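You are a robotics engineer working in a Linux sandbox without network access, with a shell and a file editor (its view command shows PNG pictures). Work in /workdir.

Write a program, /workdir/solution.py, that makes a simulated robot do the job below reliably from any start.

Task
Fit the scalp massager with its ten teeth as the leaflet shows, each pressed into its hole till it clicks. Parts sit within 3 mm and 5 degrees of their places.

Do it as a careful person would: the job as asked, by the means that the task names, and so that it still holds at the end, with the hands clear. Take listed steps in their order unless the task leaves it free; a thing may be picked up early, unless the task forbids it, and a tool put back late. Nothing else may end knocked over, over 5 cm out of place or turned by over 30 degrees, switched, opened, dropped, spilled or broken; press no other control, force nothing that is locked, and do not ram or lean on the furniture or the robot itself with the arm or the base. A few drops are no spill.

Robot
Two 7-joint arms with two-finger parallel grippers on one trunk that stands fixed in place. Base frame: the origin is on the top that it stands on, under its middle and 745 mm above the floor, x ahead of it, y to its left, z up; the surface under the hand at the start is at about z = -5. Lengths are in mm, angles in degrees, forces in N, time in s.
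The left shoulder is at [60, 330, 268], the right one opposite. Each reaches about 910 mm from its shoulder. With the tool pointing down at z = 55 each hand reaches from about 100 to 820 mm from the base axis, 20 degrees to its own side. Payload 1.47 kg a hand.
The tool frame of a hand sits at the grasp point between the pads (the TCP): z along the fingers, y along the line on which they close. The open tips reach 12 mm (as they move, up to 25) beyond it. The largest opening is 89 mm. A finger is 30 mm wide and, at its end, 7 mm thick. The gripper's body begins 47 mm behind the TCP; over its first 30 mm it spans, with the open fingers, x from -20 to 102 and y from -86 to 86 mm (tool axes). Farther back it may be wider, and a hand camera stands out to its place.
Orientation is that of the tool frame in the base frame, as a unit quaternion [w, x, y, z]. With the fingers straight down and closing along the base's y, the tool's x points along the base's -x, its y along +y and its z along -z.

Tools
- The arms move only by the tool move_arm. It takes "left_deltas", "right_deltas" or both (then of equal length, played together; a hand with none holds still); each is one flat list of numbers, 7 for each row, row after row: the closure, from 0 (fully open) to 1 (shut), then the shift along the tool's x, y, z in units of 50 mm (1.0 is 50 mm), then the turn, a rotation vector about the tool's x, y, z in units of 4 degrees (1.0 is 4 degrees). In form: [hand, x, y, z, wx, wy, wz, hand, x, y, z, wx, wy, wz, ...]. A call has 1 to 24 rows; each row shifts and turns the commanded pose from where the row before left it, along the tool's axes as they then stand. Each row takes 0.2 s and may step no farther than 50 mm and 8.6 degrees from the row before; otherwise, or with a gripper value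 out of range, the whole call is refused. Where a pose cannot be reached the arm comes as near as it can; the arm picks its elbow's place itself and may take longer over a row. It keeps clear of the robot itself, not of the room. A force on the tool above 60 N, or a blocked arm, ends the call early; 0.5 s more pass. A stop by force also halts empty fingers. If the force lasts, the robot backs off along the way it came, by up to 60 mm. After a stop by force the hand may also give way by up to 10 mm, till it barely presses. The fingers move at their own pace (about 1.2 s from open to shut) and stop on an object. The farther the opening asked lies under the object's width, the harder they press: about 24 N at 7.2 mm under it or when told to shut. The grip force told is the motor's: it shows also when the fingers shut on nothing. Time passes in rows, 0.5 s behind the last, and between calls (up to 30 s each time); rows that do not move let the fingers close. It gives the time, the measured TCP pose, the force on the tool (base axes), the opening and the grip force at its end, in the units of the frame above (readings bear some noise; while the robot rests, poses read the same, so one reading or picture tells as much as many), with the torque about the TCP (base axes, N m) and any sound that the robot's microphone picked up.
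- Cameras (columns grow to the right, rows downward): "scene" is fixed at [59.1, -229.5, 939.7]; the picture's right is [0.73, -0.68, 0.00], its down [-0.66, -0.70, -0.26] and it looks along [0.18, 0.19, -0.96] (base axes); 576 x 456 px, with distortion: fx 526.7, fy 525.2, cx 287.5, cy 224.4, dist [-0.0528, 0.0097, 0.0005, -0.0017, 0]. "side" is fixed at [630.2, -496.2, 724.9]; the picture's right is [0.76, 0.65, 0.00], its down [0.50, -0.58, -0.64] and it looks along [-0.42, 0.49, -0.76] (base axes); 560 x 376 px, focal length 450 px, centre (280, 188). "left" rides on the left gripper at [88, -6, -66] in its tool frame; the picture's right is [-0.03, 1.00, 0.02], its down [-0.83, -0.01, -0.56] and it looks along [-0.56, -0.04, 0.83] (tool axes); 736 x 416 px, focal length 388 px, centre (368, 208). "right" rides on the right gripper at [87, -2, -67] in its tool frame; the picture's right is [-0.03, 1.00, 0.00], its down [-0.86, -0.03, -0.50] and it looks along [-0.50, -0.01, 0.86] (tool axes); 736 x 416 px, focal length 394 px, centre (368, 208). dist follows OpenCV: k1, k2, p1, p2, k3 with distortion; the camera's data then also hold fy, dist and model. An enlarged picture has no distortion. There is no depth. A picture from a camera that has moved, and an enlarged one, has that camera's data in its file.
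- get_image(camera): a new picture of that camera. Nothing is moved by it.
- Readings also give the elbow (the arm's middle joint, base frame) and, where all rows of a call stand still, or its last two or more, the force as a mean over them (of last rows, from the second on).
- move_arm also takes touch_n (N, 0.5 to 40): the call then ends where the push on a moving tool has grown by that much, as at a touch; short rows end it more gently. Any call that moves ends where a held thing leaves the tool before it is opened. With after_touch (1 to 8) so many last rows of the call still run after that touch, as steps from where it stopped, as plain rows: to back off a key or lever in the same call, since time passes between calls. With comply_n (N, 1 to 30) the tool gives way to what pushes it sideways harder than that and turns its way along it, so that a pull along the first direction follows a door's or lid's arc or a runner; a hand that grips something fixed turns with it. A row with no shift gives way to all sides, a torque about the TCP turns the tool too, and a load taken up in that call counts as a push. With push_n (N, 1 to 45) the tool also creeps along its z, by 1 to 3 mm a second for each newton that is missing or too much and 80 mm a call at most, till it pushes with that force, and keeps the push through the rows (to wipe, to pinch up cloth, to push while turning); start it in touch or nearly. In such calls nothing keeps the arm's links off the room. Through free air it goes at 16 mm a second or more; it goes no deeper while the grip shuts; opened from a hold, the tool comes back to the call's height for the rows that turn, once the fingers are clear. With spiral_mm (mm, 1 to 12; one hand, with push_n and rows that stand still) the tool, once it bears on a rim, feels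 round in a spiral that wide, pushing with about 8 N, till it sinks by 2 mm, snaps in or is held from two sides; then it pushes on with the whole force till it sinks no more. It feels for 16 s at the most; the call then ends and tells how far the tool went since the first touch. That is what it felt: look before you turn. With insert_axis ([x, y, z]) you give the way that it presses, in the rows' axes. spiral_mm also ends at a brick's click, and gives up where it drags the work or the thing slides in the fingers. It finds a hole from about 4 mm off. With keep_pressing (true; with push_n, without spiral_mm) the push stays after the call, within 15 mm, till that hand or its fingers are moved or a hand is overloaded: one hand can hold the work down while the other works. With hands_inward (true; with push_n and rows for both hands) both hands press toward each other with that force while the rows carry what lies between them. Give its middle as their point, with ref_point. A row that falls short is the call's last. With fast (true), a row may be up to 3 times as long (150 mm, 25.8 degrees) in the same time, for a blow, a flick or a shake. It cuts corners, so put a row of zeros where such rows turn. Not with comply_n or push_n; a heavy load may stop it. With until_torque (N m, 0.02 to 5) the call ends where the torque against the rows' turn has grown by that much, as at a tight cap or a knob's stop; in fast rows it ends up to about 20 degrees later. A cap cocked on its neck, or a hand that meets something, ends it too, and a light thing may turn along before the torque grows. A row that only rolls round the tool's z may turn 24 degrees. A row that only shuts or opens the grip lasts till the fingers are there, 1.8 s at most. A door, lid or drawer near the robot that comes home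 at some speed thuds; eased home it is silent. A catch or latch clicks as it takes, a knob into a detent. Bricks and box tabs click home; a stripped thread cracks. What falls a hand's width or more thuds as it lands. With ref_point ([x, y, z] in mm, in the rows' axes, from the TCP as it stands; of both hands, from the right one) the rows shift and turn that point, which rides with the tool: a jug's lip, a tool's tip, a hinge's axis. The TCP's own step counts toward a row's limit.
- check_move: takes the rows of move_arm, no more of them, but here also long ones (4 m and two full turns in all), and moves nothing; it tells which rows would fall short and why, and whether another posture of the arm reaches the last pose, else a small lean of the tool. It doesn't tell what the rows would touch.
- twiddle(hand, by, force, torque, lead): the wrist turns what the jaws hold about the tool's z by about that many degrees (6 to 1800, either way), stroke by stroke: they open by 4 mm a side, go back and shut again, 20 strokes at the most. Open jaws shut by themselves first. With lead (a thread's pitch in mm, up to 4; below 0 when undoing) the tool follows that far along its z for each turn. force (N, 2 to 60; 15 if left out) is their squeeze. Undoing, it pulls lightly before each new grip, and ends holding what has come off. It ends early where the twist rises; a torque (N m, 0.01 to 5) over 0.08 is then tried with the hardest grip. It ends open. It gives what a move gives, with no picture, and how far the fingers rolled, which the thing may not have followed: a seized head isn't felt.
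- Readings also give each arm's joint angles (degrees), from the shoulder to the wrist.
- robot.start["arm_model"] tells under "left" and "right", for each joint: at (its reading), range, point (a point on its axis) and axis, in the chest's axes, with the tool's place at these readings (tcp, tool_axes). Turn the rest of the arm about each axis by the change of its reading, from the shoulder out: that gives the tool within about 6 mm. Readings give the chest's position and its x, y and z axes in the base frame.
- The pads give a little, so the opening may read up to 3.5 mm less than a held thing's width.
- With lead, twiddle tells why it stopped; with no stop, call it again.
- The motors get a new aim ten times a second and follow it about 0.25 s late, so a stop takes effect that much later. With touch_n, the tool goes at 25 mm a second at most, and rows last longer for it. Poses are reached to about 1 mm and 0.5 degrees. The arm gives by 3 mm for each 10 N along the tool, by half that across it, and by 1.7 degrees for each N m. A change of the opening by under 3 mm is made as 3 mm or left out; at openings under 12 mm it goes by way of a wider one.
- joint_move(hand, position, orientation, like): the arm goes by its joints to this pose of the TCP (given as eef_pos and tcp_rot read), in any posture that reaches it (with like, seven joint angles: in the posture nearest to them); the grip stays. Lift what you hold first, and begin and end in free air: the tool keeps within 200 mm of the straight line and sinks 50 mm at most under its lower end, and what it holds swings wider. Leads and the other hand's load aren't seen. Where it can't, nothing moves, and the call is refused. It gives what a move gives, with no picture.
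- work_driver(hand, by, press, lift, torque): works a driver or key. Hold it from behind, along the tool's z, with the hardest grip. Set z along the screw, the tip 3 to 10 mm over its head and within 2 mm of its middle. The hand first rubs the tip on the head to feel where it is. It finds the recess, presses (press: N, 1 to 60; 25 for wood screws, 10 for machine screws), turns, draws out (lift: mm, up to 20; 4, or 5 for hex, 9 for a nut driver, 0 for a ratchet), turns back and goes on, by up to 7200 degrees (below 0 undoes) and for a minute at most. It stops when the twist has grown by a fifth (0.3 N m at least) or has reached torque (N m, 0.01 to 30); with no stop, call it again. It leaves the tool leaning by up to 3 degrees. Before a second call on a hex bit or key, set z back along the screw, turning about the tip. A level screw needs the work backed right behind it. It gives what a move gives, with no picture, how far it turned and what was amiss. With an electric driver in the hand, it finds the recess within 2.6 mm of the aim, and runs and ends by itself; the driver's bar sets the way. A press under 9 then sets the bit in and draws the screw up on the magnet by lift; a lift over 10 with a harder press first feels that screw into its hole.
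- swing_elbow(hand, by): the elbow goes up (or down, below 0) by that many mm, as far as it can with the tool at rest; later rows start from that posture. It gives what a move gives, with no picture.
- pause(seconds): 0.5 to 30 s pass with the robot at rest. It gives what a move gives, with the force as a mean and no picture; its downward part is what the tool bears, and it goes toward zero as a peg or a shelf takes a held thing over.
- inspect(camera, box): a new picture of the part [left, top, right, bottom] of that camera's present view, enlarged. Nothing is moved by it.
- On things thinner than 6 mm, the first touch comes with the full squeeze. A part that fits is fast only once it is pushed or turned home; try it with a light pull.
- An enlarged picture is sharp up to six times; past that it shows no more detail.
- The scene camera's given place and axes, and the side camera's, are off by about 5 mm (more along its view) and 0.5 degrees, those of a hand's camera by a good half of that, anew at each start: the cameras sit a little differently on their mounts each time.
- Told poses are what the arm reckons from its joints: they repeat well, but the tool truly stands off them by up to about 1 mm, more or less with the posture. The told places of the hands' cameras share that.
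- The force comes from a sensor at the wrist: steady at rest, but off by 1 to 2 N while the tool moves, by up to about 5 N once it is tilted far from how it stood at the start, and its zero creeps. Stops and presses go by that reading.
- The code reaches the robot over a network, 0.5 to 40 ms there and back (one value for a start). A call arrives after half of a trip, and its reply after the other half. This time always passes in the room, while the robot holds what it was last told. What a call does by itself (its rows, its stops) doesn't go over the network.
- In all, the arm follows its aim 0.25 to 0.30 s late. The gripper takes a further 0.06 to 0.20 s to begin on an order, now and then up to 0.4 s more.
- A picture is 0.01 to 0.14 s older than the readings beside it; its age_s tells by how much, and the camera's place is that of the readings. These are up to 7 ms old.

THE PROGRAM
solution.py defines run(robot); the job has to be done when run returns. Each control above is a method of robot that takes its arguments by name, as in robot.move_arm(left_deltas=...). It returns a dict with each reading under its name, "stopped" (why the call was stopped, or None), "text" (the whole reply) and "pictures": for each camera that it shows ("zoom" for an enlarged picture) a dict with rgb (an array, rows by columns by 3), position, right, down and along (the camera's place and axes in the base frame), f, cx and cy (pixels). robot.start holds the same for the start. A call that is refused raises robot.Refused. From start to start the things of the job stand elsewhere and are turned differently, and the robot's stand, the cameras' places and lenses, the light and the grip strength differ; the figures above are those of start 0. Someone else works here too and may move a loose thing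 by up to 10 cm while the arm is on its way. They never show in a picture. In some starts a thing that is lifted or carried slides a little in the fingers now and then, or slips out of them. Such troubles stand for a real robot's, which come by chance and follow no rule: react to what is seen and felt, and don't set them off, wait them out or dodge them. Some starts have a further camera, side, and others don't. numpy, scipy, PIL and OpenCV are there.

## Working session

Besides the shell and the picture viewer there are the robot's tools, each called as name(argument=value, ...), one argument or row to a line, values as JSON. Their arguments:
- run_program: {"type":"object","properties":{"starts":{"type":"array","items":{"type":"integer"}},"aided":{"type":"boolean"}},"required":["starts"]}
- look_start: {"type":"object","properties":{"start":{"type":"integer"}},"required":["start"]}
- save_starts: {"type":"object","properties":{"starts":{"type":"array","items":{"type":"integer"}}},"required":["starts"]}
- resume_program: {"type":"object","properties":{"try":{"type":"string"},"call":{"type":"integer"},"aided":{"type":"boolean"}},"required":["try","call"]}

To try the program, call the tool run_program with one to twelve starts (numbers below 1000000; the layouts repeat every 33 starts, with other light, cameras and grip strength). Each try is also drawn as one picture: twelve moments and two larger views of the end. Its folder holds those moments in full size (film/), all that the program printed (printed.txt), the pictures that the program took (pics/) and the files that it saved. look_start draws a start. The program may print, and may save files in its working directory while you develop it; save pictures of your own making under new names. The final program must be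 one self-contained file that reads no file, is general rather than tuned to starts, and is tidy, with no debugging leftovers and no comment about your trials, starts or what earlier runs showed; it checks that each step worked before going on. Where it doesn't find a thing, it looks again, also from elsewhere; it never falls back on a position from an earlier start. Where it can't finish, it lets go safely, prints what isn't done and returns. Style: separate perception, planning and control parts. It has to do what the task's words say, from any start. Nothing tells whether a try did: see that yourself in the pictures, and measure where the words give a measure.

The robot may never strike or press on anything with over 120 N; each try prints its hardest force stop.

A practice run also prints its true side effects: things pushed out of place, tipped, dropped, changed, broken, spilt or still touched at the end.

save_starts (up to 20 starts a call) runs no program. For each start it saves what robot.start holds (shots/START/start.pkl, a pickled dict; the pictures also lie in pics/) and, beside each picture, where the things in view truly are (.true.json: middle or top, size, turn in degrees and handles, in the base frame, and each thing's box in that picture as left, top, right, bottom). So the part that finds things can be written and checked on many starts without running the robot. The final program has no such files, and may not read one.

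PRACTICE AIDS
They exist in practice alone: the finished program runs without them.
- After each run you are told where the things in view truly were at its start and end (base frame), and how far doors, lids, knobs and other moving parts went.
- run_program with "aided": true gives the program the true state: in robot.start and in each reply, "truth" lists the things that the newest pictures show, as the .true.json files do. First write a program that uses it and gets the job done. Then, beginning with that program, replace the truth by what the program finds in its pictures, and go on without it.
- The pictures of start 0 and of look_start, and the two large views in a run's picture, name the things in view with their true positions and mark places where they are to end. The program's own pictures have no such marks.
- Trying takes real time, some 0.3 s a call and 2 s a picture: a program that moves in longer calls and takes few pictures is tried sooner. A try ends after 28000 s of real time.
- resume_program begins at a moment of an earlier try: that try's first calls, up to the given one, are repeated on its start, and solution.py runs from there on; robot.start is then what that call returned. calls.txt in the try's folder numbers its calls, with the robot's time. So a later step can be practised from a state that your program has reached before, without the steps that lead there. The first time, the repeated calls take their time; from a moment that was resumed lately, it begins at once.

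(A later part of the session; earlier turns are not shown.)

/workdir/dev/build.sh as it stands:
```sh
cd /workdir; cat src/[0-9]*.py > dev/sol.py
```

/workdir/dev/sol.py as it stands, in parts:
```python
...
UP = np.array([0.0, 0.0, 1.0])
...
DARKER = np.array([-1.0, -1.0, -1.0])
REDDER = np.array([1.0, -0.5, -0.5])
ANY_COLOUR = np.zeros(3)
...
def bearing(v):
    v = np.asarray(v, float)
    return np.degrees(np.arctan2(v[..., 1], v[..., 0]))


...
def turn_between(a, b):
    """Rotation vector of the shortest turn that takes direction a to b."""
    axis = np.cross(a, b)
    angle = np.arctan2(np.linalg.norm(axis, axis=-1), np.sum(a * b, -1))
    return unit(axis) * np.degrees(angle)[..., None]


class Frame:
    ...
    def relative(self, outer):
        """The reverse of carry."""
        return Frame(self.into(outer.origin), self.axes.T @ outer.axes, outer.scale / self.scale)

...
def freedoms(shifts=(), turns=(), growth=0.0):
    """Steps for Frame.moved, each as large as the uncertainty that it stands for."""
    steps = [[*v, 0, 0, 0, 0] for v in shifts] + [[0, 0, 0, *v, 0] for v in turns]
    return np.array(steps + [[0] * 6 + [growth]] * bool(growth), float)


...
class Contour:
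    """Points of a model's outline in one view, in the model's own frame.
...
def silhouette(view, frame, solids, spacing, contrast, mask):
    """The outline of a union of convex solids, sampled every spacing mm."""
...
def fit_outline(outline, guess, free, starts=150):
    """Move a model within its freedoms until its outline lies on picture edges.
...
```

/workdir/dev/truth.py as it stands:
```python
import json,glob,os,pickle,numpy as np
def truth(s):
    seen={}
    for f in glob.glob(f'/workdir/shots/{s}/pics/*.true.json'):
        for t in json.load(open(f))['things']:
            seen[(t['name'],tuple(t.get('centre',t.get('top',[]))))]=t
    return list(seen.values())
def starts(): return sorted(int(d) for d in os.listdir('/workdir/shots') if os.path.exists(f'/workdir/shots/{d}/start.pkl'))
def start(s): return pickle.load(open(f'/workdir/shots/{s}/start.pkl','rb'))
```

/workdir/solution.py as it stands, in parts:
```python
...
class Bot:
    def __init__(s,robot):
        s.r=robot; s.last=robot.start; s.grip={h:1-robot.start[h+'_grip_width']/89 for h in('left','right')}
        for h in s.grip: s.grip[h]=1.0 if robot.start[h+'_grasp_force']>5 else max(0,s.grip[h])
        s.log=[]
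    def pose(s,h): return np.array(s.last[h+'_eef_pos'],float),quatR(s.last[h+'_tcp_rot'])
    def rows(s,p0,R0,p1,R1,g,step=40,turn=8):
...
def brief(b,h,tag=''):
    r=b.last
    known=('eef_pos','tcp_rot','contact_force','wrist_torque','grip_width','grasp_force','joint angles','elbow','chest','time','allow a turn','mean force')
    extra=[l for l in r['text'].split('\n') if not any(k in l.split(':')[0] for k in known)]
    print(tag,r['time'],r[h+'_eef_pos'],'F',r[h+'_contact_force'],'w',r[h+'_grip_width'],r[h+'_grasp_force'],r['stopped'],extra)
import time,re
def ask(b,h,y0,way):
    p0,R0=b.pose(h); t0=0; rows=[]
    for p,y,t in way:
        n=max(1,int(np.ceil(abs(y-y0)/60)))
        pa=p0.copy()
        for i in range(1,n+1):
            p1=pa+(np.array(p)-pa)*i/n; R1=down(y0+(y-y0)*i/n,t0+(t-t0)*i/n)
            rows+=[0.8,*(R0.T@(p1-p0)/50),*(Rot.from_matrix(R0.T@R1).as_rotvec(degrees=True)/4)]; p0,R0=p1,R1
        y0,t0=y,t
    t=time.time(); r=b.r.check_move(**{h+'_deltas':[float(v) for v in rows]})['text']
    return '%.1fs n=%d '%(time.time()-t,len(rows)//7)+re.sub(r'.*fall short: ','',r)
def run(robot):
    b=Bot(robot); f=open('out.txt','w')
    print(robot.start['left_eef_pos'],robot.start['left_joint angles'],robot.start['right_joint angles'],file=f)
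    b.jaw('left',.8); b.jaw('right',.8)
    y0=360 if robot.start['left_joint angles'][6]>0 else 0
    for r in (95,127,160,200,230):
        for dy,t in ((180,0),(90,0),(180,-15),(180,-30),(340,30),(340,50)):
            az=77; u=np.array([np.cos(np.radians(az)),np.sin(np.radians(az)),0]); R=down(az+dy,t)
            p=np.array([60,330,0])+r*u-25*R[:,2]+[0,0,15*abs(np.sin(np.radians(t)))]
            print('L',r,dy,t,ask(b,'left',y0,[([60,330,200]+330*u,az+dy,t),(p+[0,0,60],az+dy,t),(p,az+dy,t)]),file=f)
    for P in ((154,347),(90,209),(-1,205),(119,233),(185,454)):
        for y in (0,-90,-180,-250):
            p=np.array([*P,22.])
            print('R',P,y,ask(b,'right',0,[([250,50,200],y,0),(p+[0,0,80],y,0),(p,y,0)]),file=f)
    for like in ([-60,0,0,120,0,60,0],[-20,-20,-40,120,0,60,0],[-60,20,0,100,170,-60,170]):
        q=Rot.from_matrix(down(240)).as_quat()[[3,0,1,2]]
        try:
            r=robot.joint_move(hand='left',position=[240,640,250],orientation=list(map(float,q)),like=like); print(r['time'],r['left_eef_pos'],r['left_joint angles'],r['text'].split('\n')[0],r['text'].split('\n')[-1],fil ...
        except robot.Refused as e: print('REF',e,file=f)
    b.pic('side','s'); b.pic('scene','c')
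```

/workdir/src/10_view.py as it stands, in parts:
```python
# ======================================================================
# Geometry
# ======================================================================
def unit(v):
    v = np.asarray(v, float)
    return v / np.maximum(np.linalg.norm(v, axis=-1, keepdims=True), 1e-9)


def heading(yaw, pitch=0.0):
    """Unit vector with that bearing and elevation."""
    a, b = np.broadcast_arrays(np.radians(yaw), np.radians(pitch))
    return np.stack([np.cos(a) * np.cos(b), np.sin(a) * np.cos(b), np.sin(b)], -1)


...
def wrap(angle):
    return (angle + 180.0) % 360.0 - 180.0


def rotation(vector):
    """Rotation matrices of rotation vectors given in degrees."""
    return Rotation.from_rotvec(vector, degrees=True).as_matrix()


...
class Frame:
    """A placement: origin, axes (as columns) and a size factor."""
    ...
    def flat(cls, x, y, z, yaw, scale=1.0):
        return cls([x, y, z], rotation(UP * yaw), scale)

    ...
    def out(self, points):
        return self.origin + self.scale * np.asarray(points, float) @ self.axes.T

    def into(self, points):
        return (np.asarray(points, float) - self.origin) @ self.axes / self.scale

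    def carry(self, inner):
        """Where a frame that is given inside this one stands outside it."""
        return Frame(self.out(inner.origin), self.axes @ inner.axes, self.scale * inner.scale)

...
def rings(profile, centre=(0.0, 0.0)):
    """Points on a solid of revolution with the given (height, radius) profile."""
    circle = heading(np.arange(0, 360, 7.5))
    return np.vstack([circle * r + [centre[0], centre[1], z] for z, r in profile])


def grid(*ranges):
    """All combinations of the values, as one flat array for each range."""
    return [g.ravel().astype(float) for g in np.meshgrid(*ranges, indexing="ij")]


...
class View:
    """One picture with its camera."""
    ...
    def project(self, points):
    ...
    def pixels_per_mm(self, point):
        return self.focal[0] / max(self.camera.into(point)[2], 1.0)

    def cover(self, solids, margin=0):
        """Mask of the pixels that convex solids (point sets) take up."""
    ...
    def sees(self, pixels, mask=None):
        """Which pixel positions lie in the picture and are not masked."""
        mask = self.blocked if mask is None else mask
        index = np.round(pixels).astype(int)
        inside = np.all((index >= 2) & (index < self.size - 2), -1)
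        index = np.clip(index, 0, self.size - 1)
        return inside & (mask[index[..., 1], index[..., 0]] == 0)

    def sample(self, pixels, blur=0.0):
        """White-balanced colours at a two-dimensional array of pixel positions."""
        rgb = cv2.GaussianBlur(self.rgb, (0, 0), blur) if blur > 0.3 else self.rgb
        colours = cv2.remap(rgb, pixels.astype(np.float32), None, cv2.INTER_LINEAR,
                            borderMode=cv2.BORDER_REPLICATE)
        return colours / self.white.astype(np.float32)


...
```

View /workdir/dev/m.png

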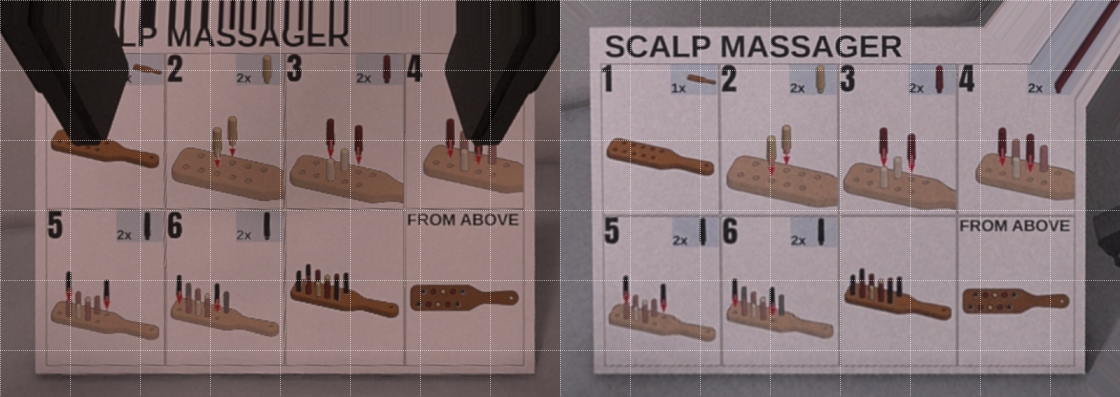

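```bash
cd /workdir/src; python3 - <<'E'
s=open('10_view.py').read()
i=s.index('# ======================================================================\n# Perception: pictures')
open('05_geometry.py','w').write(s[:i]); open('20_view.py','w').write(s[i:])
import os; os.remove('10_view.py')
E
cat > 10_models.py <<'E'
# ======================================================================
# Models of the things (at their nominal size) and of the hand
# ======================================================================

# A tooth's frame sits at the tip of its peg, with z toward its round top.
TOOTH_LENGTH = {"short": 39.0, "medium": 47.0, "long": 55.0}
TOOTH_RADIUS = 5.0
PEG_LENGTH = 9.0
HOLE_RADIUS = 3.68

# The massager's frame sits in the middle of its top, with x toward the handle.
# The rows are named as in the leaflet's figures, where the handle is on the right.
MASSAGER_HEIGHT = 16.0
MAT_HEIGHT = 4.0
MASSAGER_BOXES = [((-105, -25, -16), (25, 25, 0)), ((25, -16, -16), (106, 16, 0))]
HOLES = {(row, i + 1): np.array([first + 19.0 * i, y, 0.0])
         for row, first, y in (("far", -79.1, 12.5), ("near", -88.6, -12.5)) for i in range(5)}
LEAFLET_STEPS = [
    ("short", [("far", 3), ("near", 3)]),
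    ("medium", [("far", 2), ("far", 4)]),
    ("medium", [("near", 2), ("near", 4)]),
    ("long", [("far", 1), ("far", 5)]),
    ("long", [("near", 1), ("near", 5)]),
]

# A rack's frame sits in the middle of its top, with x along its long side.
RACK_HEIGHT = 19.0
RACK_BOXES = [((-61.5, -36.5, -10), (61.5, 36.5, 0)), ((-65, -40, -19), (65, 40, -10))]
RACK_SLOTS = np.array([(-48, 20, 0), (0, 20, 0), (48, 20, 0), (-24, -20, 0), (24, -20, 0)], float)

# The leaflet's frame sits in the middle of its lower edge, with y up the page.
LEAFLET_SLOPE = 60.0
LEAFLET_BOX = ((-212, 0, -170), (212, 305, 0))
LEAFLET_FIGURES = np.array([(-155, 188, 0), (-45, 168, 0), (54, 163, 0), (163, 175, 0),
                            (-155, 44, 0), (-53, 47, 0), (50, 62, 0), (146, 63, 0)], float)

PAD_RECESS = 1.0        # a pad ends this far short of its finger's tip
FINGER_HALF_WIDTH = 15.7


def tooth_solids(kind):
    top = TOOTH_LENGTH[kind]
    return [rings([(0, 2.0), (1.5, 3.5), (PEG_LENGTH, 3.5)]),
            rings([(PEG_LENGTH, 5.23), (top - 2.8, 4.55), (top - 1.6, 4.3), (top - 0.7, 3.65),
                   (top - 0.2, 2.9), (top, 2.0)])]


def massager_solids():
    """Head and handle: slabs with rounded edges."""
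    head = [(-105.2, 12.5), (-104.7, 16), (-103.2, 19.2), (-101, 21.7), (-98, 23.7), (-95, 24.7),
            (-92, 25), (6, 25), (10, 24.5), (14, 23), (30, 14.2), (37, 12.5)]
    handle = [(30, 12.2), (85, 15.3), (92, 14.3), (99, 11), (103.5, 6.5), (105.2, 2)]
    solids = []
    for half in (head, handle):
        ring = np.array(half + [(x, -y) for x, y in half[::-1]], float)
        way = unit(np.roll(ring, -1, 0) - ring) + unit(ring - np.roll(ring, 1, 0))
        inward = unit(way)[:, ::-1] * [1, -1]
        levels = [(0, 4), (-0.3, 2.5), (-1.2, 1.2), (-2.5, 0.3), (-4, 0), (-12, 0), (-13.5, 0.3),
                  (-14.8, 1.2), (-16, 4)]
        solids.append(np.vstack([np.c_[ring + inset * inward, np.full(len(ring), z)]
                                 for z, inset in levels]))
    return solids


def tip_reach(opening):
    """How far the finger tips stand beyond the TCP; they swing on 55 mm links."""
    sideways = opening / 2 - 8.9
    return math.sqrt(55.0 ** 2 - sideways ** 2) - 30.1


def hand_boxes(opening):
    """Boxes round the hand in the tool frame; the first four are the fingers."""
    tip, half, wide = tip_reach(opening), opening / 2, FINGER_HALF_WIDTH
    boxes = []
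    for thick, low, high in ((7.0, tip - 18, tip), (12.5, tip - 50, tip - 18)):
        boxes += [((-wide, half, low), (wide, half + thick, high)),
                  ((-wide, -half - thick, low), (wide, -half, high))]
    knuckle, body = half + 36, 51 + 0.4 * opening
    return np.array(boxes + [
        ((-20, -knuckle, -50), (20, knuckle, tip - 47)), ((-20, -body, -105), (20, body, -47)),
        ((-39, -52, -150), (39, 52, -68)), ((-45, -45, -200), (45, 45, -150)),
        ((70, -22, -92), (106, 22, -47)), ((35, -12, -112), (90, 12, -66))])


@dataclass(eq=False)
class Tooth:
    kind: str
    frame: Frame

    @property
    def length(self):
        return TOOTH_LENGTH[self.kind] * self.frame.scale

    def below_top(self, depth):
        return self.frame.origin + (self.length - depth) * self.frame.axis

    @property
    def middle(self):
        return self.below_top(self.length / 2)

    def solids(self):
        return [self.frame.out(solid) for solid in tooth_solids(self.kind)]

    def balls(self):
        """The tooth as a chain of spheres (x, y, z, radius)."""
        top = TOOTH_LENGTH[self.kind]
        height = np.linspace(3.5, top - 3.8, 12)
        radius = np.interp(height, [8, 12, top], [3.5, 5.2, 4.6]) * self.frame.scale
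        return np.c_[self.frame.out(height[:, None] * UP), radius]


@dataclass(eq=False)
class Holder:
    """The massager or a rack: a block with holes, some of which hold a tooth."""
    frame: Frame
    holes: dict
    boxes: list
    filled: dict = field(default_factory=dict)

    def mouth(self, hole):
        return self.frame.out(self.holes[hole])

    def seated(self, hole, kind=None):
        """The tooth that stands, or would stand, in a hole."""
        seat = self.frame.carry(Frame(self.holes[hole] - PEG_LENGTH * UP))
        return Tooth(kind or self.filled[hole], seat)

    def teeth(self):
        return [self.seated(hole) for hole in self.filled]

    def corners(self):
        return [self.frame.out(corners(box)) for box in self.boxes]


@dataclass
class Scene:
    """What is known of the things on the table."""
    table: float = -5.0
    scale: float = 1.0
    massager: Holder = None
    mat: tuple = None
    leaflet: Frame = None
    racks: list = field(default_factory=list)
    loose: list = field(default_factory=list)

    def holders(self):
        return ([self.massager] if self.massager else []) + self.racks

    def teeth(self, without=None):
        teeth = self.loose + [tooth for holder in self.holders() for tooth in holder.teeth()]
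        return [t for t in teeth
                if without is None or np.linalg.norm(t.middle - without.middle) > 6]

    def blocks(self):
        """(frame, box) of all that a tooth may lie on."""
        blocks = [(holder.frame, box) for holder in self.holders() for box in holder.boxes]
        return blocks + ([self.mat] if self.mat else [])

    def ground(self, point):
        """Height of the surface under a point."""
        height = self.table
        for frame, (low, high) in self.blocks():
            local = frame.into(point)
            if np.all(local[:2] > low[:2]) and np.all(local[:2] < high[:2]):
                height = max(height, frame.out(high)[2])
        return height


E
cat > 30_find.py <<'E'
# ======================================================================
# Perception: finding things by their colour and shape
# ======================================================================

def tints(colours):
    """Log ratios red to green and green to blue, and log brightness."""
    log = np.log(colours + 6.0)
    return log[..., 0] - log[..., 1], log[..., 1] - log[..., 2], log.mean(-1)


def ramp(value, zero, one):
    return np.clip((value - zero) / (one - zero), 0, 1).astype(np.float32)


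def white_balance(view):
    """The camera's colour cast, from the commonest tint: that of the grey table."""
    log = np.log(cv2.blur(view.rgb, (5, 5))[::6, ::6][view.blocked[::6, ::6] == 0] + 1.0)
    log = log[log.mean(1) >= np.percentile(log.mean(1), 15)]
    tint = log - log.mean(1, keepdims=True)
    mode = np.median(tint, 0)
    for width in (0.1, 0.06, 0.04, 0.04):
        mode = np.average(tint, 0, np.exp(-np.sum((tint - mode) ** 2, 1) / width ** 2) + 1e-12)
    return np.exp(mode)


def woodiness(colours):
    red, yellow, _ = tints(colours)
    return ramp(red + yellow, 0.2, 0.45) * ramp(yellow, 0.05, 0.16) * ramp(red, -0.02, 0.08)


def greenness(colours):
    red, yellow, _ = tints(colours)
    return ramp(red, -0.14, -0.3) * ramp(yellow, -0.3, -0.15)


class TopView:
    """A picture redrawn on a level plane; rows run along y and columns along x."""

    def __init__(self, view, centre, half, step):
        span = np.arange(-half, half + step / 2, step)
        self.step = step
        self.points = np.stack([*np.meshgrid(span, span), np.zeros((len(span),) * 2)], -1) + centre
        self.pixels = view.project(self.points)
        self.seen = view.sees(self.pixels)
        self.colours = view.sample(self.pixels, min(0.4 * step * view.pixels_per_mm(centre), 3))

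    def stencil(self, yaw, box, inner=None):
        """Averaging kernel for a rectangle turned by yaw, less any inner ones."""
        low, high = np.array(box)[:, :2]
        radius = int(np.hypot(*np.maximum(-low, high)) / self.step) + 1
        span = np.arange(-radius, radius + 1) * self.step
        local = np.stack(np.meshgrid(span, span), -1) @ rotation(UP * yaw)[:2, :2]
        kernel = np.all((local >= low) & (local <= high), -1)
        for low, high in inner or ():
            kernel &= ~np.all((local >= low[:2]) & (local <= high[:2]), -1)
        return (kernel / max(kernel.sum(), 1)).astype(np.float32)

    def mean(self, values, yaw, box, inner=None):
        return cv2.filter2D(values.astype(np.float32), -1, self.stencil(yaw, box, inner),
                            borderType=cv2.BORDER_CONSTANT)

    def peaks(self, score_at, yaws, count, apart):
        """The best (score, point, yaw) of a score map that depends on the yaw."""
        scores = np.array([score_at(yaw) for yaw in yaws])
        best, found = scores.max(0), []
        for _ in range(count):
            row, column = np.unravel_index(best.argmax(), best.shape)
            point = self.points[row, column]
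            found.append((float(best[row, column]), point, yaws[scores[:, row, column].argmax()]))
            best[np.linalg.norm(self.points - point, axis=-1) < apart] = -9
        return found


def leaflet_solids(scene):
    return [scene.leaflet.out(corners(LEAFLET_BOX))] if scene.leaflet else []


def spot_massager(view, scene, centre, half, step):
    """Score and rough frame of the best paddle of wood, on green if possible."""
    height = scene.table + (MASSAGER_HEIGHT + MAT_HEIGHT) * scene.scale
    top = TopView(view, [centre[0], centre[1], height - 7], half, step)
    wood, green = woodiness(top.colours) * top.seen, greenness(top.colours) * top.seen
    head, handle, around, *clear = scene.scale * np.array([
        ((-100, -22), (12, 22)), ((20, -11), (100, 11)), ((-120, -44), (120, 44)),
        ((-110, -28), (26, 28)), ((26, -17), (110, 17))])

    def score_at(yaw):
        return (0.35 * top.mean(wood - green, yaw, head) + 0.25 * top.mean(wood - green, yaw, handle)
                + top.mean(0.4 * green - 0.8 * wood, yaw, around, clear))

    score, point, yaw = top.peaks(score_at, np.arange(-180, 180, 4), 1, 0)[0]
    return score, Frame.flat(point[0], point[1], height, yaw, scene.scale)


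def spot_mat(view, scene):
    """(frame, box) of the green mat, or None."""
    height = scene.table + MAT_HEIGHT * scene.scale
    top = TopView(view, [*scene.massager.frame.origin[:2], height], 240, 1.0)
    green = cv2.morphologyEx(np.uint8((greenness(top.colours) > 0.5) & top.seen),
                             cv2.MORPH_OPEN, np.ones((7, 7)))
    _, labels, stats, _ = cv2.connectedComponentsWithStats(green)
    green = (labels > 0) & (stats[labels, cv2.CC_STAT_AREA] > 1200)
    if green.sum() < 6000:
        return None
    (x, y), (length, width), yaw = cv2.minAreaRect(top.points[green][:, :2].astype(np.float32))
    return Frame.flat(x, y, height, yaw), ((-length / 2, -width / 2, -5), (length / 2, width / 2, 0))


def spot_racks(view, scene, centre, half, step):
    """Rough frames of rack-sized wooden blocks, the clearest first."""
    height = scene.table + RACK_HEIGHT * scene.scale
    top = TopView(view, [centre[0], centre[1], height - 8], half, step)
    known = view.cover(leaflet_solids(scene) + scene.massager.corners())
    wood = woodiness(top.colours) * view.sees(top.pixels, known | view.blocked)
    inside, edge, around = (scene.scale * np.array([(-62 - d, -37 - d), (62 + d, 37 + d)])
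                            for d in (0, 6, 20))
    found = top.peaks(lambda yaw: top.mean(wood, yaw, inside) - top.mean(wood, yaw, around, [edge]),
                      np.arange(0, 180, 4), 2, 100)
    return [Frame.flat(point[0], point[1], height, yaw, scene.scale)
            for score, point, yaw in found if score > 0.4]


def spot_leaflet(views, scene):
    """Score and frame of the leaflet, from the pattern of its brown figures."""
    marks = (LEAFLET_FIGURES[:, None] + [(-22, 3, 0), (0, 0, 0), (22, -4, 0)]).reshape(-1, 3)
    blank = (LEAFLET_FIGURES[:, None] + [(-20, -28, 0), (15, -32, 0), (36, 30, 0)]).reshape(-1, 3)
    lean = rotation([LEAFLET_SLOPE, 0, 0])
    pattern = np.vstack([marks, blank]) @ lean.T
    maps = []
    for view in views:
        red, yellow, _ = tints(cv2.blur(view.rgb, (3, 3)) / view.white)
        maps.append(ramp(red + yellow, 0.12, 0.4) * ramp(red, -0.02, 0.08) * (view.blocked == 0))

    def scores(states, blur):
        turned = pattern @ np.swapaxes(rotation(states[:, 2:3] * UP), 1, 2)
        points = turned * states[:, 3, None, None] + np.c_[
            states[:, :2], np.full(len(states), scene.table)][:, None]
        total = np.zeros(len(states))
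        for view, brown in zip(views, maps):
            pixels = view.project(points)
            size = view.focal[0] / np.linalg.norm(points.mean((0, 1)) - view.camera.origin)
            value = cv2.remap(cv2.GaussianBlur(brown, (0, 0), blur * size),
                              pixels.astype(np.float32), None, cv2.INTER_LINEAR)
            figures = value.reshape(len(states), 2, -1, 3).mean(-1)
            total += np.sqrt(np.maximum(figures[:, 0] - figures[:, 1], 0)).mean(1)
        return total

    paddle = scene.massager.frame
    x, y, yaw = grid(np.arange(-300, 301, 14), np.arange(-300, 301, 14), np.arange(-60, 61, 6))
    facing = paddle.yaw if wrap(paddle.yaw) < 0 else paddle.yaw - 180
    states = np.c_[x + paddle.origin[0], y + paddle.origin[1], yaw + facing, np.ones(len(x))]
    states = states[np.sum(np.c_[x, y] * heading(yaw + facing + 90)[:, :2], 1) > 30]
    noise = np.random.default_rng(0).normal(size=(100, 1, 4)) * [7, 7, 2.5, 0.03]
    for blur, spread in ((8, 1.0), (6, 0.7), (5, 0.4), (5, 0.2)):
        best = states[np.argsort(-scores(states, blur))[:20]]
        states = (best + spread * noise).reshape(-1, 4)
        states[:, 3] = np.clip(states[:, 3], 0.9, 1.1)
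    score = scores(states, 5)
    x, y, yaw, scale = states[score.argmax()]
    return float(score.max()), Frame.flat(x, y, scene.table, yaw, scale).carry(Frame([0, 0, 0], lean))


E
sh ../dev/build.sh; cd ../dev; cat > t_coarse.py <<'E'
from truth import *; from sol import *; import time
np.set_printoptions(precision=0,suppress=True,linewidth=200)
E=[]
for s in starts():
    st=start(s);T=truth(s)
    for k in starts():
        if k%33==s%33: T=T+[t for t in truth(k) if 'rack' in t['name'] or 'massager' in t['name']]
    g=lambda n:[t for t in T if n in t['name']]
    V={c:View(p) for c,p in st['pictures'].items() if c!='side'}
    for v in V.values(): v.white=white_balance(v)
    t0=time.time();sc=Scene();score,F=spot_massager(V['scene'],sc,(320,0),640,5)
    sc.massager=Holder(F,HOLES,MASSAGER_BOXES)
    e=[np.linalg.norm(F.origin[:2]-b['centre'][:2]) for b in g('massager')][:1] or [0];ey=[wrap(F.yaw-b['yaw']) for b in g('massager')][:1] or [0]
    ls,L=spot_leaflet(list(V.values()),sc);sc.leaflet=L;l=g('leaflet')[0]
    le=Frame.flat(*l['centre'],l['yaw']).into(L.origin)[:2]+[0,l['size'][1]/2]
    R=spot_racks(V['scene'],sc,F.origin,400,4)
    E.append([s,score*100,e[0],ey[0],ls*100,*le,wrap(L.yaw-l['yaw']),L.scale*420-l['size'][0],len(R),time.time()-t0])
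    if len(R)!=2 or e[0]>20 or abs(ey[0])>6 or abs(le).max()>16 or score<.6 or ls<.6: print(np.array(E[-1]),[F.into(r.origin)[:2] for r in R])
E=np.array(E);print(E.mean(0),E.std(0),E.min(0),E.max(0),sep='\n')
E
python3 t_coarse.py
```

```text
[  8.  95.   6.  -1. 161. -17.   1.  -0.   1.   2.   2.] [array([205.,  23.]), array([-199.,    2.])]
[ 16.  91.   4.   2. 163.   6.   5.  -1. -14.   1.   2.] [array([207.,  35.])]
[ 49.  91.   6.   2. 173.  -8.   1.  -1.  -5.   1.   1.] [array([199.,  31.])]
[ 67.  96.  21.   2. 196. -14.  -1.  -1. -11.   2.   2.] [array([-233.,  -16.]), array([201., -66.])]
[126.  94.   0.   0. 187.   5.   6.  -1.   2.   1.   2.] [array([208., -10.])]
[ 38.  94.   7.  -0. 161.  -6.   3.  -0.   0.   2.   1.]
[32.  5.  5.  1. 35.  6.  4.  1.  8.  0.  0.]
[  0.  61.   0.  -2.  86. -17.  -7.  -2. -18.   1.   1.]
[127.  99.  21.   2. 226.  11.  11.   2.  15.   2.   2.]
```

```bash
cd /workdir/src; cat > 40_measure.py <<'E'
# ======================================================================
# Perception: measuring things
# ======================================================================

TOOTH_CONTRAST = {"short": ANY_COLOUR, "medium": REDDER + 0.3 * DARKER, "long": DARKER}
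LEVEL = np.eye(3)[:2]


def fit_fingers(view):
    """Where the wide open fingers seem to be; any offset is the camera's own."""
    edges = np.array([((-14.3, 44.4, -2), (-14.3, 44.4, 8)), ((-11, 44.4, 10.95), (10, 44.4, 10.95)),
                      ((15, 47.2, 11), (15, 50.6, 11)), ((15.95, 51.4, 9), (15.95, 51.4, -4))])
    edges = np.vstack([edges, edges[:, ::-1] * [1, -1, 1]])
    points = np.vstack([np.linspace(a, b, 10) for a, b in edges])
    tangents = np.repeat(unit(edges[:, 1] - edges[:, 0]), 10, 0)
    contour = Contour(view, points, tangents, DARKER, np.zeros_like(view.blocked))
    return fit_outline(lambda frame: [contour], view.tool, freedoms(3 * np.eye(3)))


def hidden(view, teeth):
    """Mask of what the hand and these teeth hide."""
    mask = view.blocked
    for tooth in teeth:
        mask = mask | view.cover(tooth.solids(), min(0.8 * view.pixels_per_mm(tooth.middle), 20))
    return mask


def fit_holder(views, holder, free, others=(), holes=True, starts=150):
    """Fit the massager or a rack by its outline, its empty holes and its teeth."""
    body = massager_solids() if holder.holes is HOLES else [corners(box) for box in holder.boxes]
    empty = [rings([(0, HOLE_RADIUS)], at) for hole, at in holder.holes.items()
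             if holes and hole not in holder.filled]
    standing = [tooth_solids(kind)[1] + holder.holes[hole] - PEG_LENGTH * UP
                for hole, kind in holder.filled.items()]

    def outline(frame):
        teeth = Holder(frame, holder.holes, holder.boxes, holder.filled).teeth()
        contours = []
        for view in views:
            mask = hidden(view, teeth + list(others))
            contours.append(silhouette(view, frame, body, 3.0, REDDER, mask))
            if empty:
                contours.append(silhouette(view, frame, empty, 0.7, DARKER, mask))
            if standing:
                contours.append(silhouette(view, frame, standing, 2.5, ANY_COLOUR,
                                           hidden(view, others)))
        return contours

    return fit_outline(outline, holder.frame, free, starts)


def fit_tooth(views, tooth, free, others=(), starts=150):
    solids, contrast = tooth_solids(tooth.kind), TOOTH_CONTRAST[tooth.kind]
    masks = [hidden(view, others) for view in views]
    return fit_outline(lambda frame: [silhouette(view, frame, solids, 0.6, contrast, mask)
                                      for view, mask in zip(views, masks)],
                       tooth.frame, free, starts)


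def pivots(tooth, point, turns):
    """Freedoms that turn a tooth about a point other than its tip."""
    return np.array([[*np.cross(np.radians(turn), tooth.frame.origin - point), *turn, 0]
                     for turn in turns])


def fit_lying_tooth(view, tooth, slack, others=()):
    """Fit a tooth that lies flat, trying its peg at either end."""
    flipped = Tooth(tooth.kind, Frame.along(tooth.below_top(0), tooth.frame.axis * [-1, -1, 1],
                                            tooth.frame.scale))
    flipped.frame.origin[2] = tooth.frame.origin[2]
    fits = []
    for guess in (tooth, flipped):
        free = np.vstack([freedoms([*slack * LEVEL, 0.4 * UP]),
                          pivots(guess, guess.middle, [2.5 * slack * UP])])
        fits.append(fit_tooth([view], guess, free, others))
    return max(fits, key=lambda fit: fit.support)


def fit_held_tooth(view, held, pinch):
    """Fit a tooth between the pads, where it may have slid or swung about the pinch."""
    x, y, _ = view.tool.axes.T
    pinch, best = view.tool.out(pinch), None
    for swing in (0, -20, 20, -45, 45):
        swung = Frame(pinch, rotation(swing * y)).carry(Frame(-pinch)).carry(view.tool)
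        guess = Tooth(held.kind, swung.carry(held.frame))
        axis = guess.frame.axis
        free = np.vstack([freedoms([3.5 * axis, 1.5 * np.cross(axis, y), 0.4 * y]),
                          pivots(guess, pinch, [5 * y, np.cross(axis, y)])])
        fit = fit_tooth([view], guess, free, starts=300)
        if best is None or fit.support > best.support:
            best = fit
        if best.support > 0.7:
            break
    return best


def slot_tints(view, rack, slot):
    """Tints of a slot's mouth and of the space above it, against the rack's wood."""
    spread = np.c_[np.column_stack(grid((-1.5, 0, 1.5), (-1.5, 0, 1.5))), np.zeros(9)]
    board = np.column_stack(grid(np.arange(-54, 55, 6), np.arange(-30, 31, 6), [0]))
    above = (spread[:, None] + np.arange(16, 27, 2)[:, None] * UP).reshape(-1, 3)
    values = []
    for points in (board, RACK_SLOTS[slot] + spread, RACK_SLOTS[slot] + above):
        pixels = view.project(rack.out(points))
        pixels = pixels[view.sees(pixels)]
        if len(pixels) < 5:
            return None
        values.append(np.median(np.array(tints(view.sample(pixels[None])[0])), 1))
    return values[1] - values[0], values[2] - values[0]


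def read_slot(view, rack, slot):
    """The kind of tooth in a rack's slot, "empty", or None if it is out of sight."""
    seen = slot_tints(view, rack, slot)
    if seen is None:
        return None
    (_, _, mouth_light), (red, yellow, light) = seen
    if red - 0.5 * yellow > 0.22 and red > 0.15:
        return "medium"
    if light < -0.6:
        return "long"
    return "empty" if mouth_light - light < -0.45 else "short"


def identify_rack(view, guess, scene, others=()):
    """The rack near a rough frame, with its teeth; None if there is none."""
    rack = Holder(guess, dict(enumerate(RACK_SLOTS)), RACK_BOXES)
    frame = fit_holder([view], rack, freedoms(4 * LEVEL, [4 * UP]), others, holes=False).frame
    choices = []
    for turn in (0, 180):
        way = Frame.flat(*frame.origin, frame.yaw + turn, scene.scale)
        kinds = [read_slot(view, way, slot) for slot in rack.holes]
        choices.append((sum(kind not in ("short", None) for kind in kinds), way, kinds))
    evidence, rack.frame, kinds = max(choices, key=lambda choice: choice[0])
    rack.filled = {slot: kind for slot, kind in enumerate(kinds) if kind in TOOTH_LENGTH}
    fit = fit_holder([view], rack, freedoms(1.5 * LEVEL, [1.5 * UP]), others)
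    rack.frame = fit.frame
    note("rack", fit.frame.origin, kinds, fit.parts)
    return rack if evidence >= 3 and None not in kinds and fit.support > 0.4 else None


def tooth_likeness(kind, colours, table_light):
    red, yellow, light = tints(colours)
    if kind == "medium":
        return ramp(red, 0.25, 0.45) * ramp(red - yellow, 0.05, 0.25)
    if kind == "long":
        return ramp(light - table_light, -0.45, -0.8) * ramp(red, -0.25, -0.1) * ramp(red, 0.55, 0.4)
    return (ramp(red + yellow, 0.1, 0.24) * ramp(yellow, 0.03, 0.1) * ramp(red, 0.38, 0.26)
            * ramp(light - table_light, -0.6, -0.3))


def spot_loose_teeth(view, scene, centre, kind, hiding):
    """Rough places of teeth of one kind that lie about, the likeliest first."""
    radius = TOOTH_RADIUS * scene.scale
    half = TOOTH_LENGTH[kind] * scene.scale / 2
    top = TopView(view, [centre[0], centre[1], scene.table + radius], 300, 1.25)
    known = hiding + leaflet_solids(scene) + [s for tooth in scene.teeth() for s in tooth.solids()]
    if kind == "short":
        known += [solid for rack in scene.racks for solid in rack.corners()]
        known += [scene.massager.frame.out(solid) for solid in massager_solids()]
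    free = view.sees(top.pixels, view.cover(known, 1) | view.blocked)
    light = np.uint8(40 * tints(top.colours)[2])
    likeness = tooth_likeness(kind, top.colours, cv2.medianBlur(light, 41) / 40) * free
    around = [((-half, 8), (half, 13)), ((-half, -13), (half, -8)),
              ((half + 3, -4), (half + 10, 4)), ((-half - 10, -4), (-half - 3, 4))]

    def score_at(yaw):
        outside = [top.mean(likeness, yaw, box) for box in around]
        return (top.mean(likeness, yaw, ((1 - half, -3.8), (half - 1, 3.8)))
                - 0.5 * np.max(outside, 0) - 0.5 * np.mean(outside, 0))

    teeth = []
    for score, point, yaw in top.peaks(score_at, np.arange(0, 180, 7.5), 4, 12):
        sight = view.camera.origin - point
        for rise in scene.scale * np.array([MASSAGER_HEIGHT + MAT_HEIGHT, RACK_HEIGHT, MAT_HEIGHT, 0]):
            middle = point + sight * rise / sight[2]
            if scene.ground(middle) > scene.table + rise - 2:
                break
        if score > 0.3:
            axis = heading(yaw, -1.2)
            note("candidate", kind, score, middle, yaw)
            teeth.append(Tooth(kind, Frame.along(middle - half * axis, axis, scene.scale)))
    return teeth


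E
cat > 50_plan.py <<'E'
# ======================================================================
# Planning
#
# A pose is a row (x, y, z, yaw, lean x, lean y): the TCP, the turn about the
# vertical and the lean as a rotation vector. All zero angles mean fingers down
# and the camera toward the robot. Costs are infinite for what cannot be done.
# ======================================================================

FINGERS_DOWN = np.diag([-1.0, 1.0, -1.0])
WRIST_LENGTH = 247.0


def pose_axes(poses):
    poses = np.asarray(poses, float)
    return rotation(poses[..., 4:] @ LEVEL) @ rotation(poses[..., 3:4] * UP) @ FINGERS_DOWN


def frame_of(pose):
    return Frame(pose[:3], pose_axes(pose))


def pose_of(frame):
    lean = turn_between(-UP, frame.axis)
    return np.r_[frame.origin, bearing(-rotation(-lean) @ frame.axes[:, 0]), lean[:2]]


def raised(poses, height):
    return poses + np.multiply.outer(height, np.eye(6)[2])


def poses_at(point, tool_point, yaws, lean):
    """Poses that put a point of the tool on a point; the lean turns with the yaw."""
    yaws = np.atleast_1d(yaws).astype(float)
    leans = (rotation(yaws[:, None] * UP) @ np.asarray(lean, float)[..., None])[:, :2, 0]
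    poses = np.c_[np.zeros((len(yaws), 3)), yaws, leans]
    poses[:, :3] = point - (pose_axes(poses) @ np.asarray(tool_point, float)[..., None])[..., 0]
    return poses


def tilted(tilt):
    """Lean about the line on which the fingers close; above 0 lifts the camera."""
    return np.multiply.outer(tilt, [0.0, 1.0, 0.0])


def upright_poses(held, tip, yaws):
    """Poses that stand the held tooth with the tip of its peg on a point."""
    return poses_at(tip, held.frame.origin, yaws, turn_between(FINGERS_DOWN @ held.frame.axis, UP))


def box_distance(points, box):
    low, high = np.asarray(box, float)
    beyond = np.maximum(low - points, points - high)
    outside = np.maximum(beyond, 0)
    deepest = np.maximum(np.maximum(beyond[..., 0], beyond[..., 1]), beyond[..., 2])
    return np.sqrt(np.einsum("...i,...i", outside, outside)) + np.minimum(deepest, 0)


def box_edges(box, spacing):
    ends = corners(box)
    return np.unique(np.vstack([np.linspace(a, b, int(np.linalg.norm(a - b) / spacing) + 2)
                                for a, b in itertools.combinations(ends, 2)
                                if np.count_nonzero(a - b) == 1]), axis=0)


def excess(value, free, limit):
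    """Cost that is 0 up to the free value and 1 at the limit."""
    return np.maximum((value - free) / (limit - free), 0) ** 2


class Arm:
    """Kinematics of one arm, for postures with the elbow up."""

    def __init__(self, hand, model, chest):
        self.side = 1 if hand == "left" else -1
        self.reference = np.array(model["at"], float)
        self.points = np.array(model["point"], float) + chest
        self.axes = unit(model["axis"])
        self.tool = Frame(np.add(model["tcp"], chest), np.array(model["tool_axes"], float).T)
        self.shoulder = self.points[0]

    def forward(self, joints):
        turn = np.tile(np.eye(3), (len(joints), 1, 1))
        shift = np.zeros((len(joints), 3))
        points, axes = [], []
        for point, axis, angle in zip(self.points, self.axes, (joints - self.reference).T):
            points.append(turn @ point + shift)
            axes.append(turn @ axis)
            turn = turn @ rotation(angle[:, None] * axis)
            shift = points[-1] - turn @ point
        points.append(turn @ self.tool.origin + shift)
        return np.stack(points, 1), np.stack(axes, 1), turn @ self.tool.axes

    def azimuth(self, poses):
        return bearing(poses[..., :3] - WRIST_LENGTH * pose_axes(poses)[..., 2] - self.shoulder)

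    def unwound(self, pose, last_joint):
        """The pose with its yaw counted on as far as the last joint is turned."""
        yaw = self.azimuth(pose) + self.side * (last_joint + 180)
        return np.r_[pose[:3], yaw + wrap(pose[3] - yaw), pose[4:]]

    def solve(self, poses):
        """Joint angles for the poses, and whether they reach them."""
        goal, azimuth = pose_axes(poses), self.azimuth(poses)
        joints = np.tile([0.0, -10, 0, 120, 0, 70, 0], (len(poses), 1))
        joints[:, 0] = -self.side * azimuth
        joints[:, 6] = self.side * (poses[:, 3] - azimuth) - 180
        willing = np.array([1, 1, 0.02, 1, 1, 1, 1])
        for _ in range(22):
            points, axes, turn = self.forward(joints)
            twist = Rotation.from_matrix(goal @ np.swapaxes(turn, 1, 2)).as_rotvec()
            error = np.c_[(poses[:, :3] - points[:, 7]) / 300, twist]
            slope = np.concatenate([np.cross(axes, points[:, 7:] - points[:, :7]) / 300, axes], -1)
            pull = slope * willing[:, None]
            step = np.degrees(pull @ np.linalg.solve(
                np.swapaxes(slope, 1, 2) @ pull + 1e-3 * np.eye(6), error[..., None]))[..., 0]
            joints += step * (20 / np.maximum(np.abs(step).max(1, keepdims=True), 20))
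        joints[:, 6] = wrap(joints[:, 6])
        return joints, np.linalg.norm(error, axis=1) < 0.01

    def skeleton(self, joints):
        """Points along the arm: first the shoulder's housing, last the TCP."""
        points = self.forward(joints)[0]
        housing = self.shoulder + 70 * heading(-self.side * joints[:, 0] - 90)
        chain = [housing, points[:, 0], points[:, 3], points[:, 5], points[:, 6], points[:, 7]]
        return np.concatenate([np.linspace(a, b, 4, endpoint=False, axis=1)
                               for a, b in zip(chain, chain[1:])] + [points[:, 7:]], 1)


@dataclass
class Pick:
    """A way to take a tooth; held is the tooth and pinch its grip point in the tool frame."""
    cost: float
    hand: str
    tooth: Tooth
    pose: np.ndarray
    opening: float
    pinch: np.ndarray
    upright: bool = True

    @property
    def held(self):
        return Tooth(self.tooth.kind, frame_of(self.pose).relative(self.tooth.frame))


class Planner:
    """Chooses poses and routes from the scene and the arms' kinematics."""

    YAWS = np.arange(0.0, 360.0, 15.0)
    MAST = np.array([(0, 0, z, 52) for z in (10, 50)] + [(x, 0, 130, 35) for x in (-70, -20, 30)]
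                    + [(-0.1 * z, 0, z, 30) for z in range(170, 700, 40)], float)

    def __init__(self, arms, scene):
        self.arms, self.scene = arms, scene
        feet = [arm.shoulder * [1, 1, 0] for arm in arms.values()]
        self.plates = [(Frame(foot), ((-66, -66, -15), (66, 66, 0))) for foot in feet]
        column = [(0, 0, -10, 67), (-70, 0, 55, 35)] + [(0, 0, z, 52) for z in range(30, 300, 30)]
        self.body = np.vstack([self.MAST] + [np.add(column, [*foot, 0]) for foot in feet])

    # ---- what is in the way

    def obstacles(self):
        """(frame, box, margin) of everything with flat sides."""
        boxes = [(frame, box, 0.0) for frame, box in self.scene.blocks() + self.plates]
        return boxes + ([(self.scene.leaflet, LEAFLET_BOX, 6.0)] if self.scene.leaflet else [])

    def distance(self, points):
        """From points to the table and the obstacles with flat sides."""
        distance = points[..., 2] - self.scene.table
        for frame, box, margin in self.obstacles():
            distance = np.minimum(distance, box_distance(frame.into(points), box) * frame.scale - margin)
        return distance

    def balls(self, without=None):
        return np.vstack([self.body] + [tooth.balls() for tooth in self.scene.teeth(without)])

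    def clearance(self, poses, opening, held=None, without=None):
        """Least free space round the hand; its bulky parts count as less clear."""
        if len(poses) > 400:
            return np.concatenate([self.clearance(part, opening, held, without)
                                   for part in np.array_split(poses, len(poses) // 300 + 1)])
        axes, origins, balls = pose_axes(poses), poses[:, None, :3], self.balls(without)
        centres = (balls[:, :3] - origins) @ axes
        boxes, clear = hand_boxes(opening), np.full(len(poses), np.inf)
        for group, spacing, margin, share in ((boxes[:4], 6, 0, 1.0), (boxes[4:], 25, 3, 0.6)):
            points = np.vstack([box_edges(box, spacing) for box in group])
            gap = self.distance(points @ np.swapaxes(axes, 1, 2) + origins).min(1)
            for box in group:
                gap = np.minimum(gap, (box_distance(centres, box) - balls[:, 3]).min(1))
            clear = np.minimum(clear, share * (gap - margin))
        for *centre, radius in held.balls()[::2] if held else ():
            gap = np.minimum(self.distance(axes @ centre + poses[:, :3]),
                             (np.linalg.norm(centres - centre, axis=-1) - balls[:, 3]).min(1))
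            clear = np.minimum(clear, gap - radius)
        return clear

    def posture_cost(self, hand, poses):
        """How near the arm comes to its joints' ends, the robot's body and the room."""
        arm = self.arms[hand]
        joints, reached = arm.solve(poses)
        strain = np.array([
            excess(np.abs(joints[:, 0]), 110, 165), excess(np.abs(joints[:, 1]), 70, 110),
            excess(joints[:, 3], 150, 177), excess(joints[:, 3], 50, 25),
            excess(np.abs(joints[:, 4]), 60, 150), excess(joints[:, 5], 130, 170),
            excess(joints[:, 5], 25, 2), excess(np.abs(joints[:, 6]), 130, 174)])
        links = arm.skeleton(joints)[:, 8:17]
        other = next(a for a in self.arms.values() if a is not arm).shoulder
        mast = np.linalg.norm(links[:, :, None] - self.MAST[:, :3], axis=-1) - self.MAST[:, 3]
        crowding = np.array([excess(self.distance(links).min(1), 110, 62),
                             excess(mast.min((1, 2)), 120, 65),
                             excess(np.linalg.norm(links - other, axis=-1).min(1), 230, 145)])
        costs = np.vstack([strain, crowding])
        return np.where(reached & (costs.max(0) <= 1), 1.5 * costs.sum(0), np.inf)

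    def approach_cost(self, poses, opening, without=None, least=1.0):
        """Cost of the crowding that the hand meets on its way straight down to poses."""
        clear = np.full(len(poses), np.inf)
        for height in (0, 8, 20, 45):
            open_ = clear >= least
            if open_.any():
                clear[open_] = np.minimum(clear[open_], self.clearance(
                    raised(poses[open_], height), opening, without=without))
        return np.where(clear >= least, 2 * excess(clear, 5, 0) + 0.3 * excess(clear, 20, 0), np.inf)

    def with_posture(self, hand, poses, cost):
        cost = np.array(cost, float)
        possible = np.isfinite(cost)
        if possible.any():
            cost[possible] += self.posture_cost(hand, poses[possible])
        return cost

    def ranked(self, hand, poses, cost, joints):
        """(cost, pose) for all that can be done, counting the wrist's turn; best first."""
        cost = self.with_posture(hand, poses, cost)
        poses, cost = poses[np.isfinite(cost)], cost[np.isfinite(cost)]
        if len(poses):
            cost += np.abs(self.arms[hand].solve(poses)[0][:, 6] - joints[6]) / 400
        return [(cost[i], poses[i]) for i in np.argsort(cost)]

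    # ---- looking and making way

    def viewpoints(self, hand, joints, mount, point, distance, slant, held=None, unlike=None):
        """Poses that show a point at about that distance and slant from the vertical."""
        yaw, tilt, row, reach = grid(self.YAWS, (-15, 0, 15, 30), (-0.25, -0.05), (1.0, 1.25))
        sight = unit(np.c_[0 * row, row, 1 + 0 * row]) @ mount.axes.T
        poses = poses_at(point, mount.origin + sight * (distance * reach)[:, None], yaw, tilted(tilt))
        back = -(pose_axes(poses) @ sight[..., None])[..., 0]
        cost = ((np.degrees(np.arccos(back[:, 2])) - slant) / 14) ** 2 + 3 * (reach - 1) - row
        if unlike is not None:
            cost += 3 * excess(np.linalg.norm(back - unit(unlike - point), axis=1), 0.55, 0)
        line = point + back[:, None] * np.linspace(40, distance, 8)[:, None]
        gap = np.linalg.norm(line[:, :, None] - self.body[:, :3], axis=-1) - self.body[:, 3]
        cost += excess(gap.min((1, 2)), 70, 0)
        cost[self.clearance(poses, FULL_OPENING, held) < 15] = np.inf
        return self.ranked(hand, poses, cost, joints)

    def parking(self, hand, joints, busy):
        """Poses high beside the work, away from the other arm's points; best first.

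        The hand goes no farther out along the table than its own shoulder stands
        or the work spreads, as nothing is known of the room beyond.
        """
        arm, work = self.arms[hand], self.scene.massager.frame
        azimuth, radius, wrist = grid(np.arange(-120, 121, 10), (250, 320), (-120, -60, 0, 60, 120))
        points = arm.shoulder * [1, 1, 0] + heading(azimuth) * radius[:, None] + 340 * UP
        poses = poses_at(points, np.zeros(3), azimuth + arm.side * (wrist + 180), np.zeros(3))
        extent = max(450, abs(work.into(arm.shoulder)[0]) * work.scale - 60)
        links = arm.skeleton(arm.solve(poses)[0])
        gaps = np.linalg.norm(links[:, :, None] - busy, axis=-1).min(2)
        cost = (4 * excess(gaps[:, 8:].min(1), 360, 150) + 4 * excess(gaps[:, 0], 220, 140)
                + np.abs(wrap(azimuth + arm.side * joints[0])) / 200)
        cameras = poses[:, :3] + 70 * pose_axes(poses)[..., 0]
        outermost = np.maximum(*(np.abs(work.into(p)[:, 0]) for p in (points, cameras))) * work.scale
        cost[(outermost > extent) | (self.clearance(poses, FULL_OPENING) < 15)] = np.inf
        return self.ranked(hand, poses, cost, joints)

    def arms_gap(self, hand, joints, busy):
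        """Free space from an arm to the other one's points; its shoulder needs less."""
        links = self.arms[hand].skeleton(joints[None])[0]
        gaps = np.linalg.norm(links[:, None] - busy, axis=-1).min(1)
        return min(gaps[8:].min(), gaps[0] + 80)

    def routes(self, hand, start, joints, goal, opening, held):
        """Clear paths (arrays of poses): up, across and down, the shortest first."""
        arm = self.arms[hand]
        start = arm.unwound(start, joints[6])
        goal = arm.unwound(goal, arm.solve(goal[None])[0][0, 6])
        ends = np.minimum(self.clearance(np.array([start, goal]), opening, held) - 1.5, 6)
        swing = arm.azimuth(np.array([start, goal]))
        outward = np.r_[heading(swing.mean()), 0, 0, 0]
        lowest = min(start[2], goal[2])
        options = sorted(itertools.product((0, 30, 60, 100, 150, 220, 300), (0, 70, -70, 150, 260)),
                         key=lambda option: option[0] + 1.5 * abs(option[1]))
        for rise, bulge in options:
            first, last = (raised(end, max(lowest + rise - end[2], 0)) for end in (start, goal))
            across = line_of_poses(first, last, 10, 3, 2 + abs(bulge) // 4)
            across += np.outer(np.sin(np.linspace(0, np.pi, len(across))), bulge * outward)
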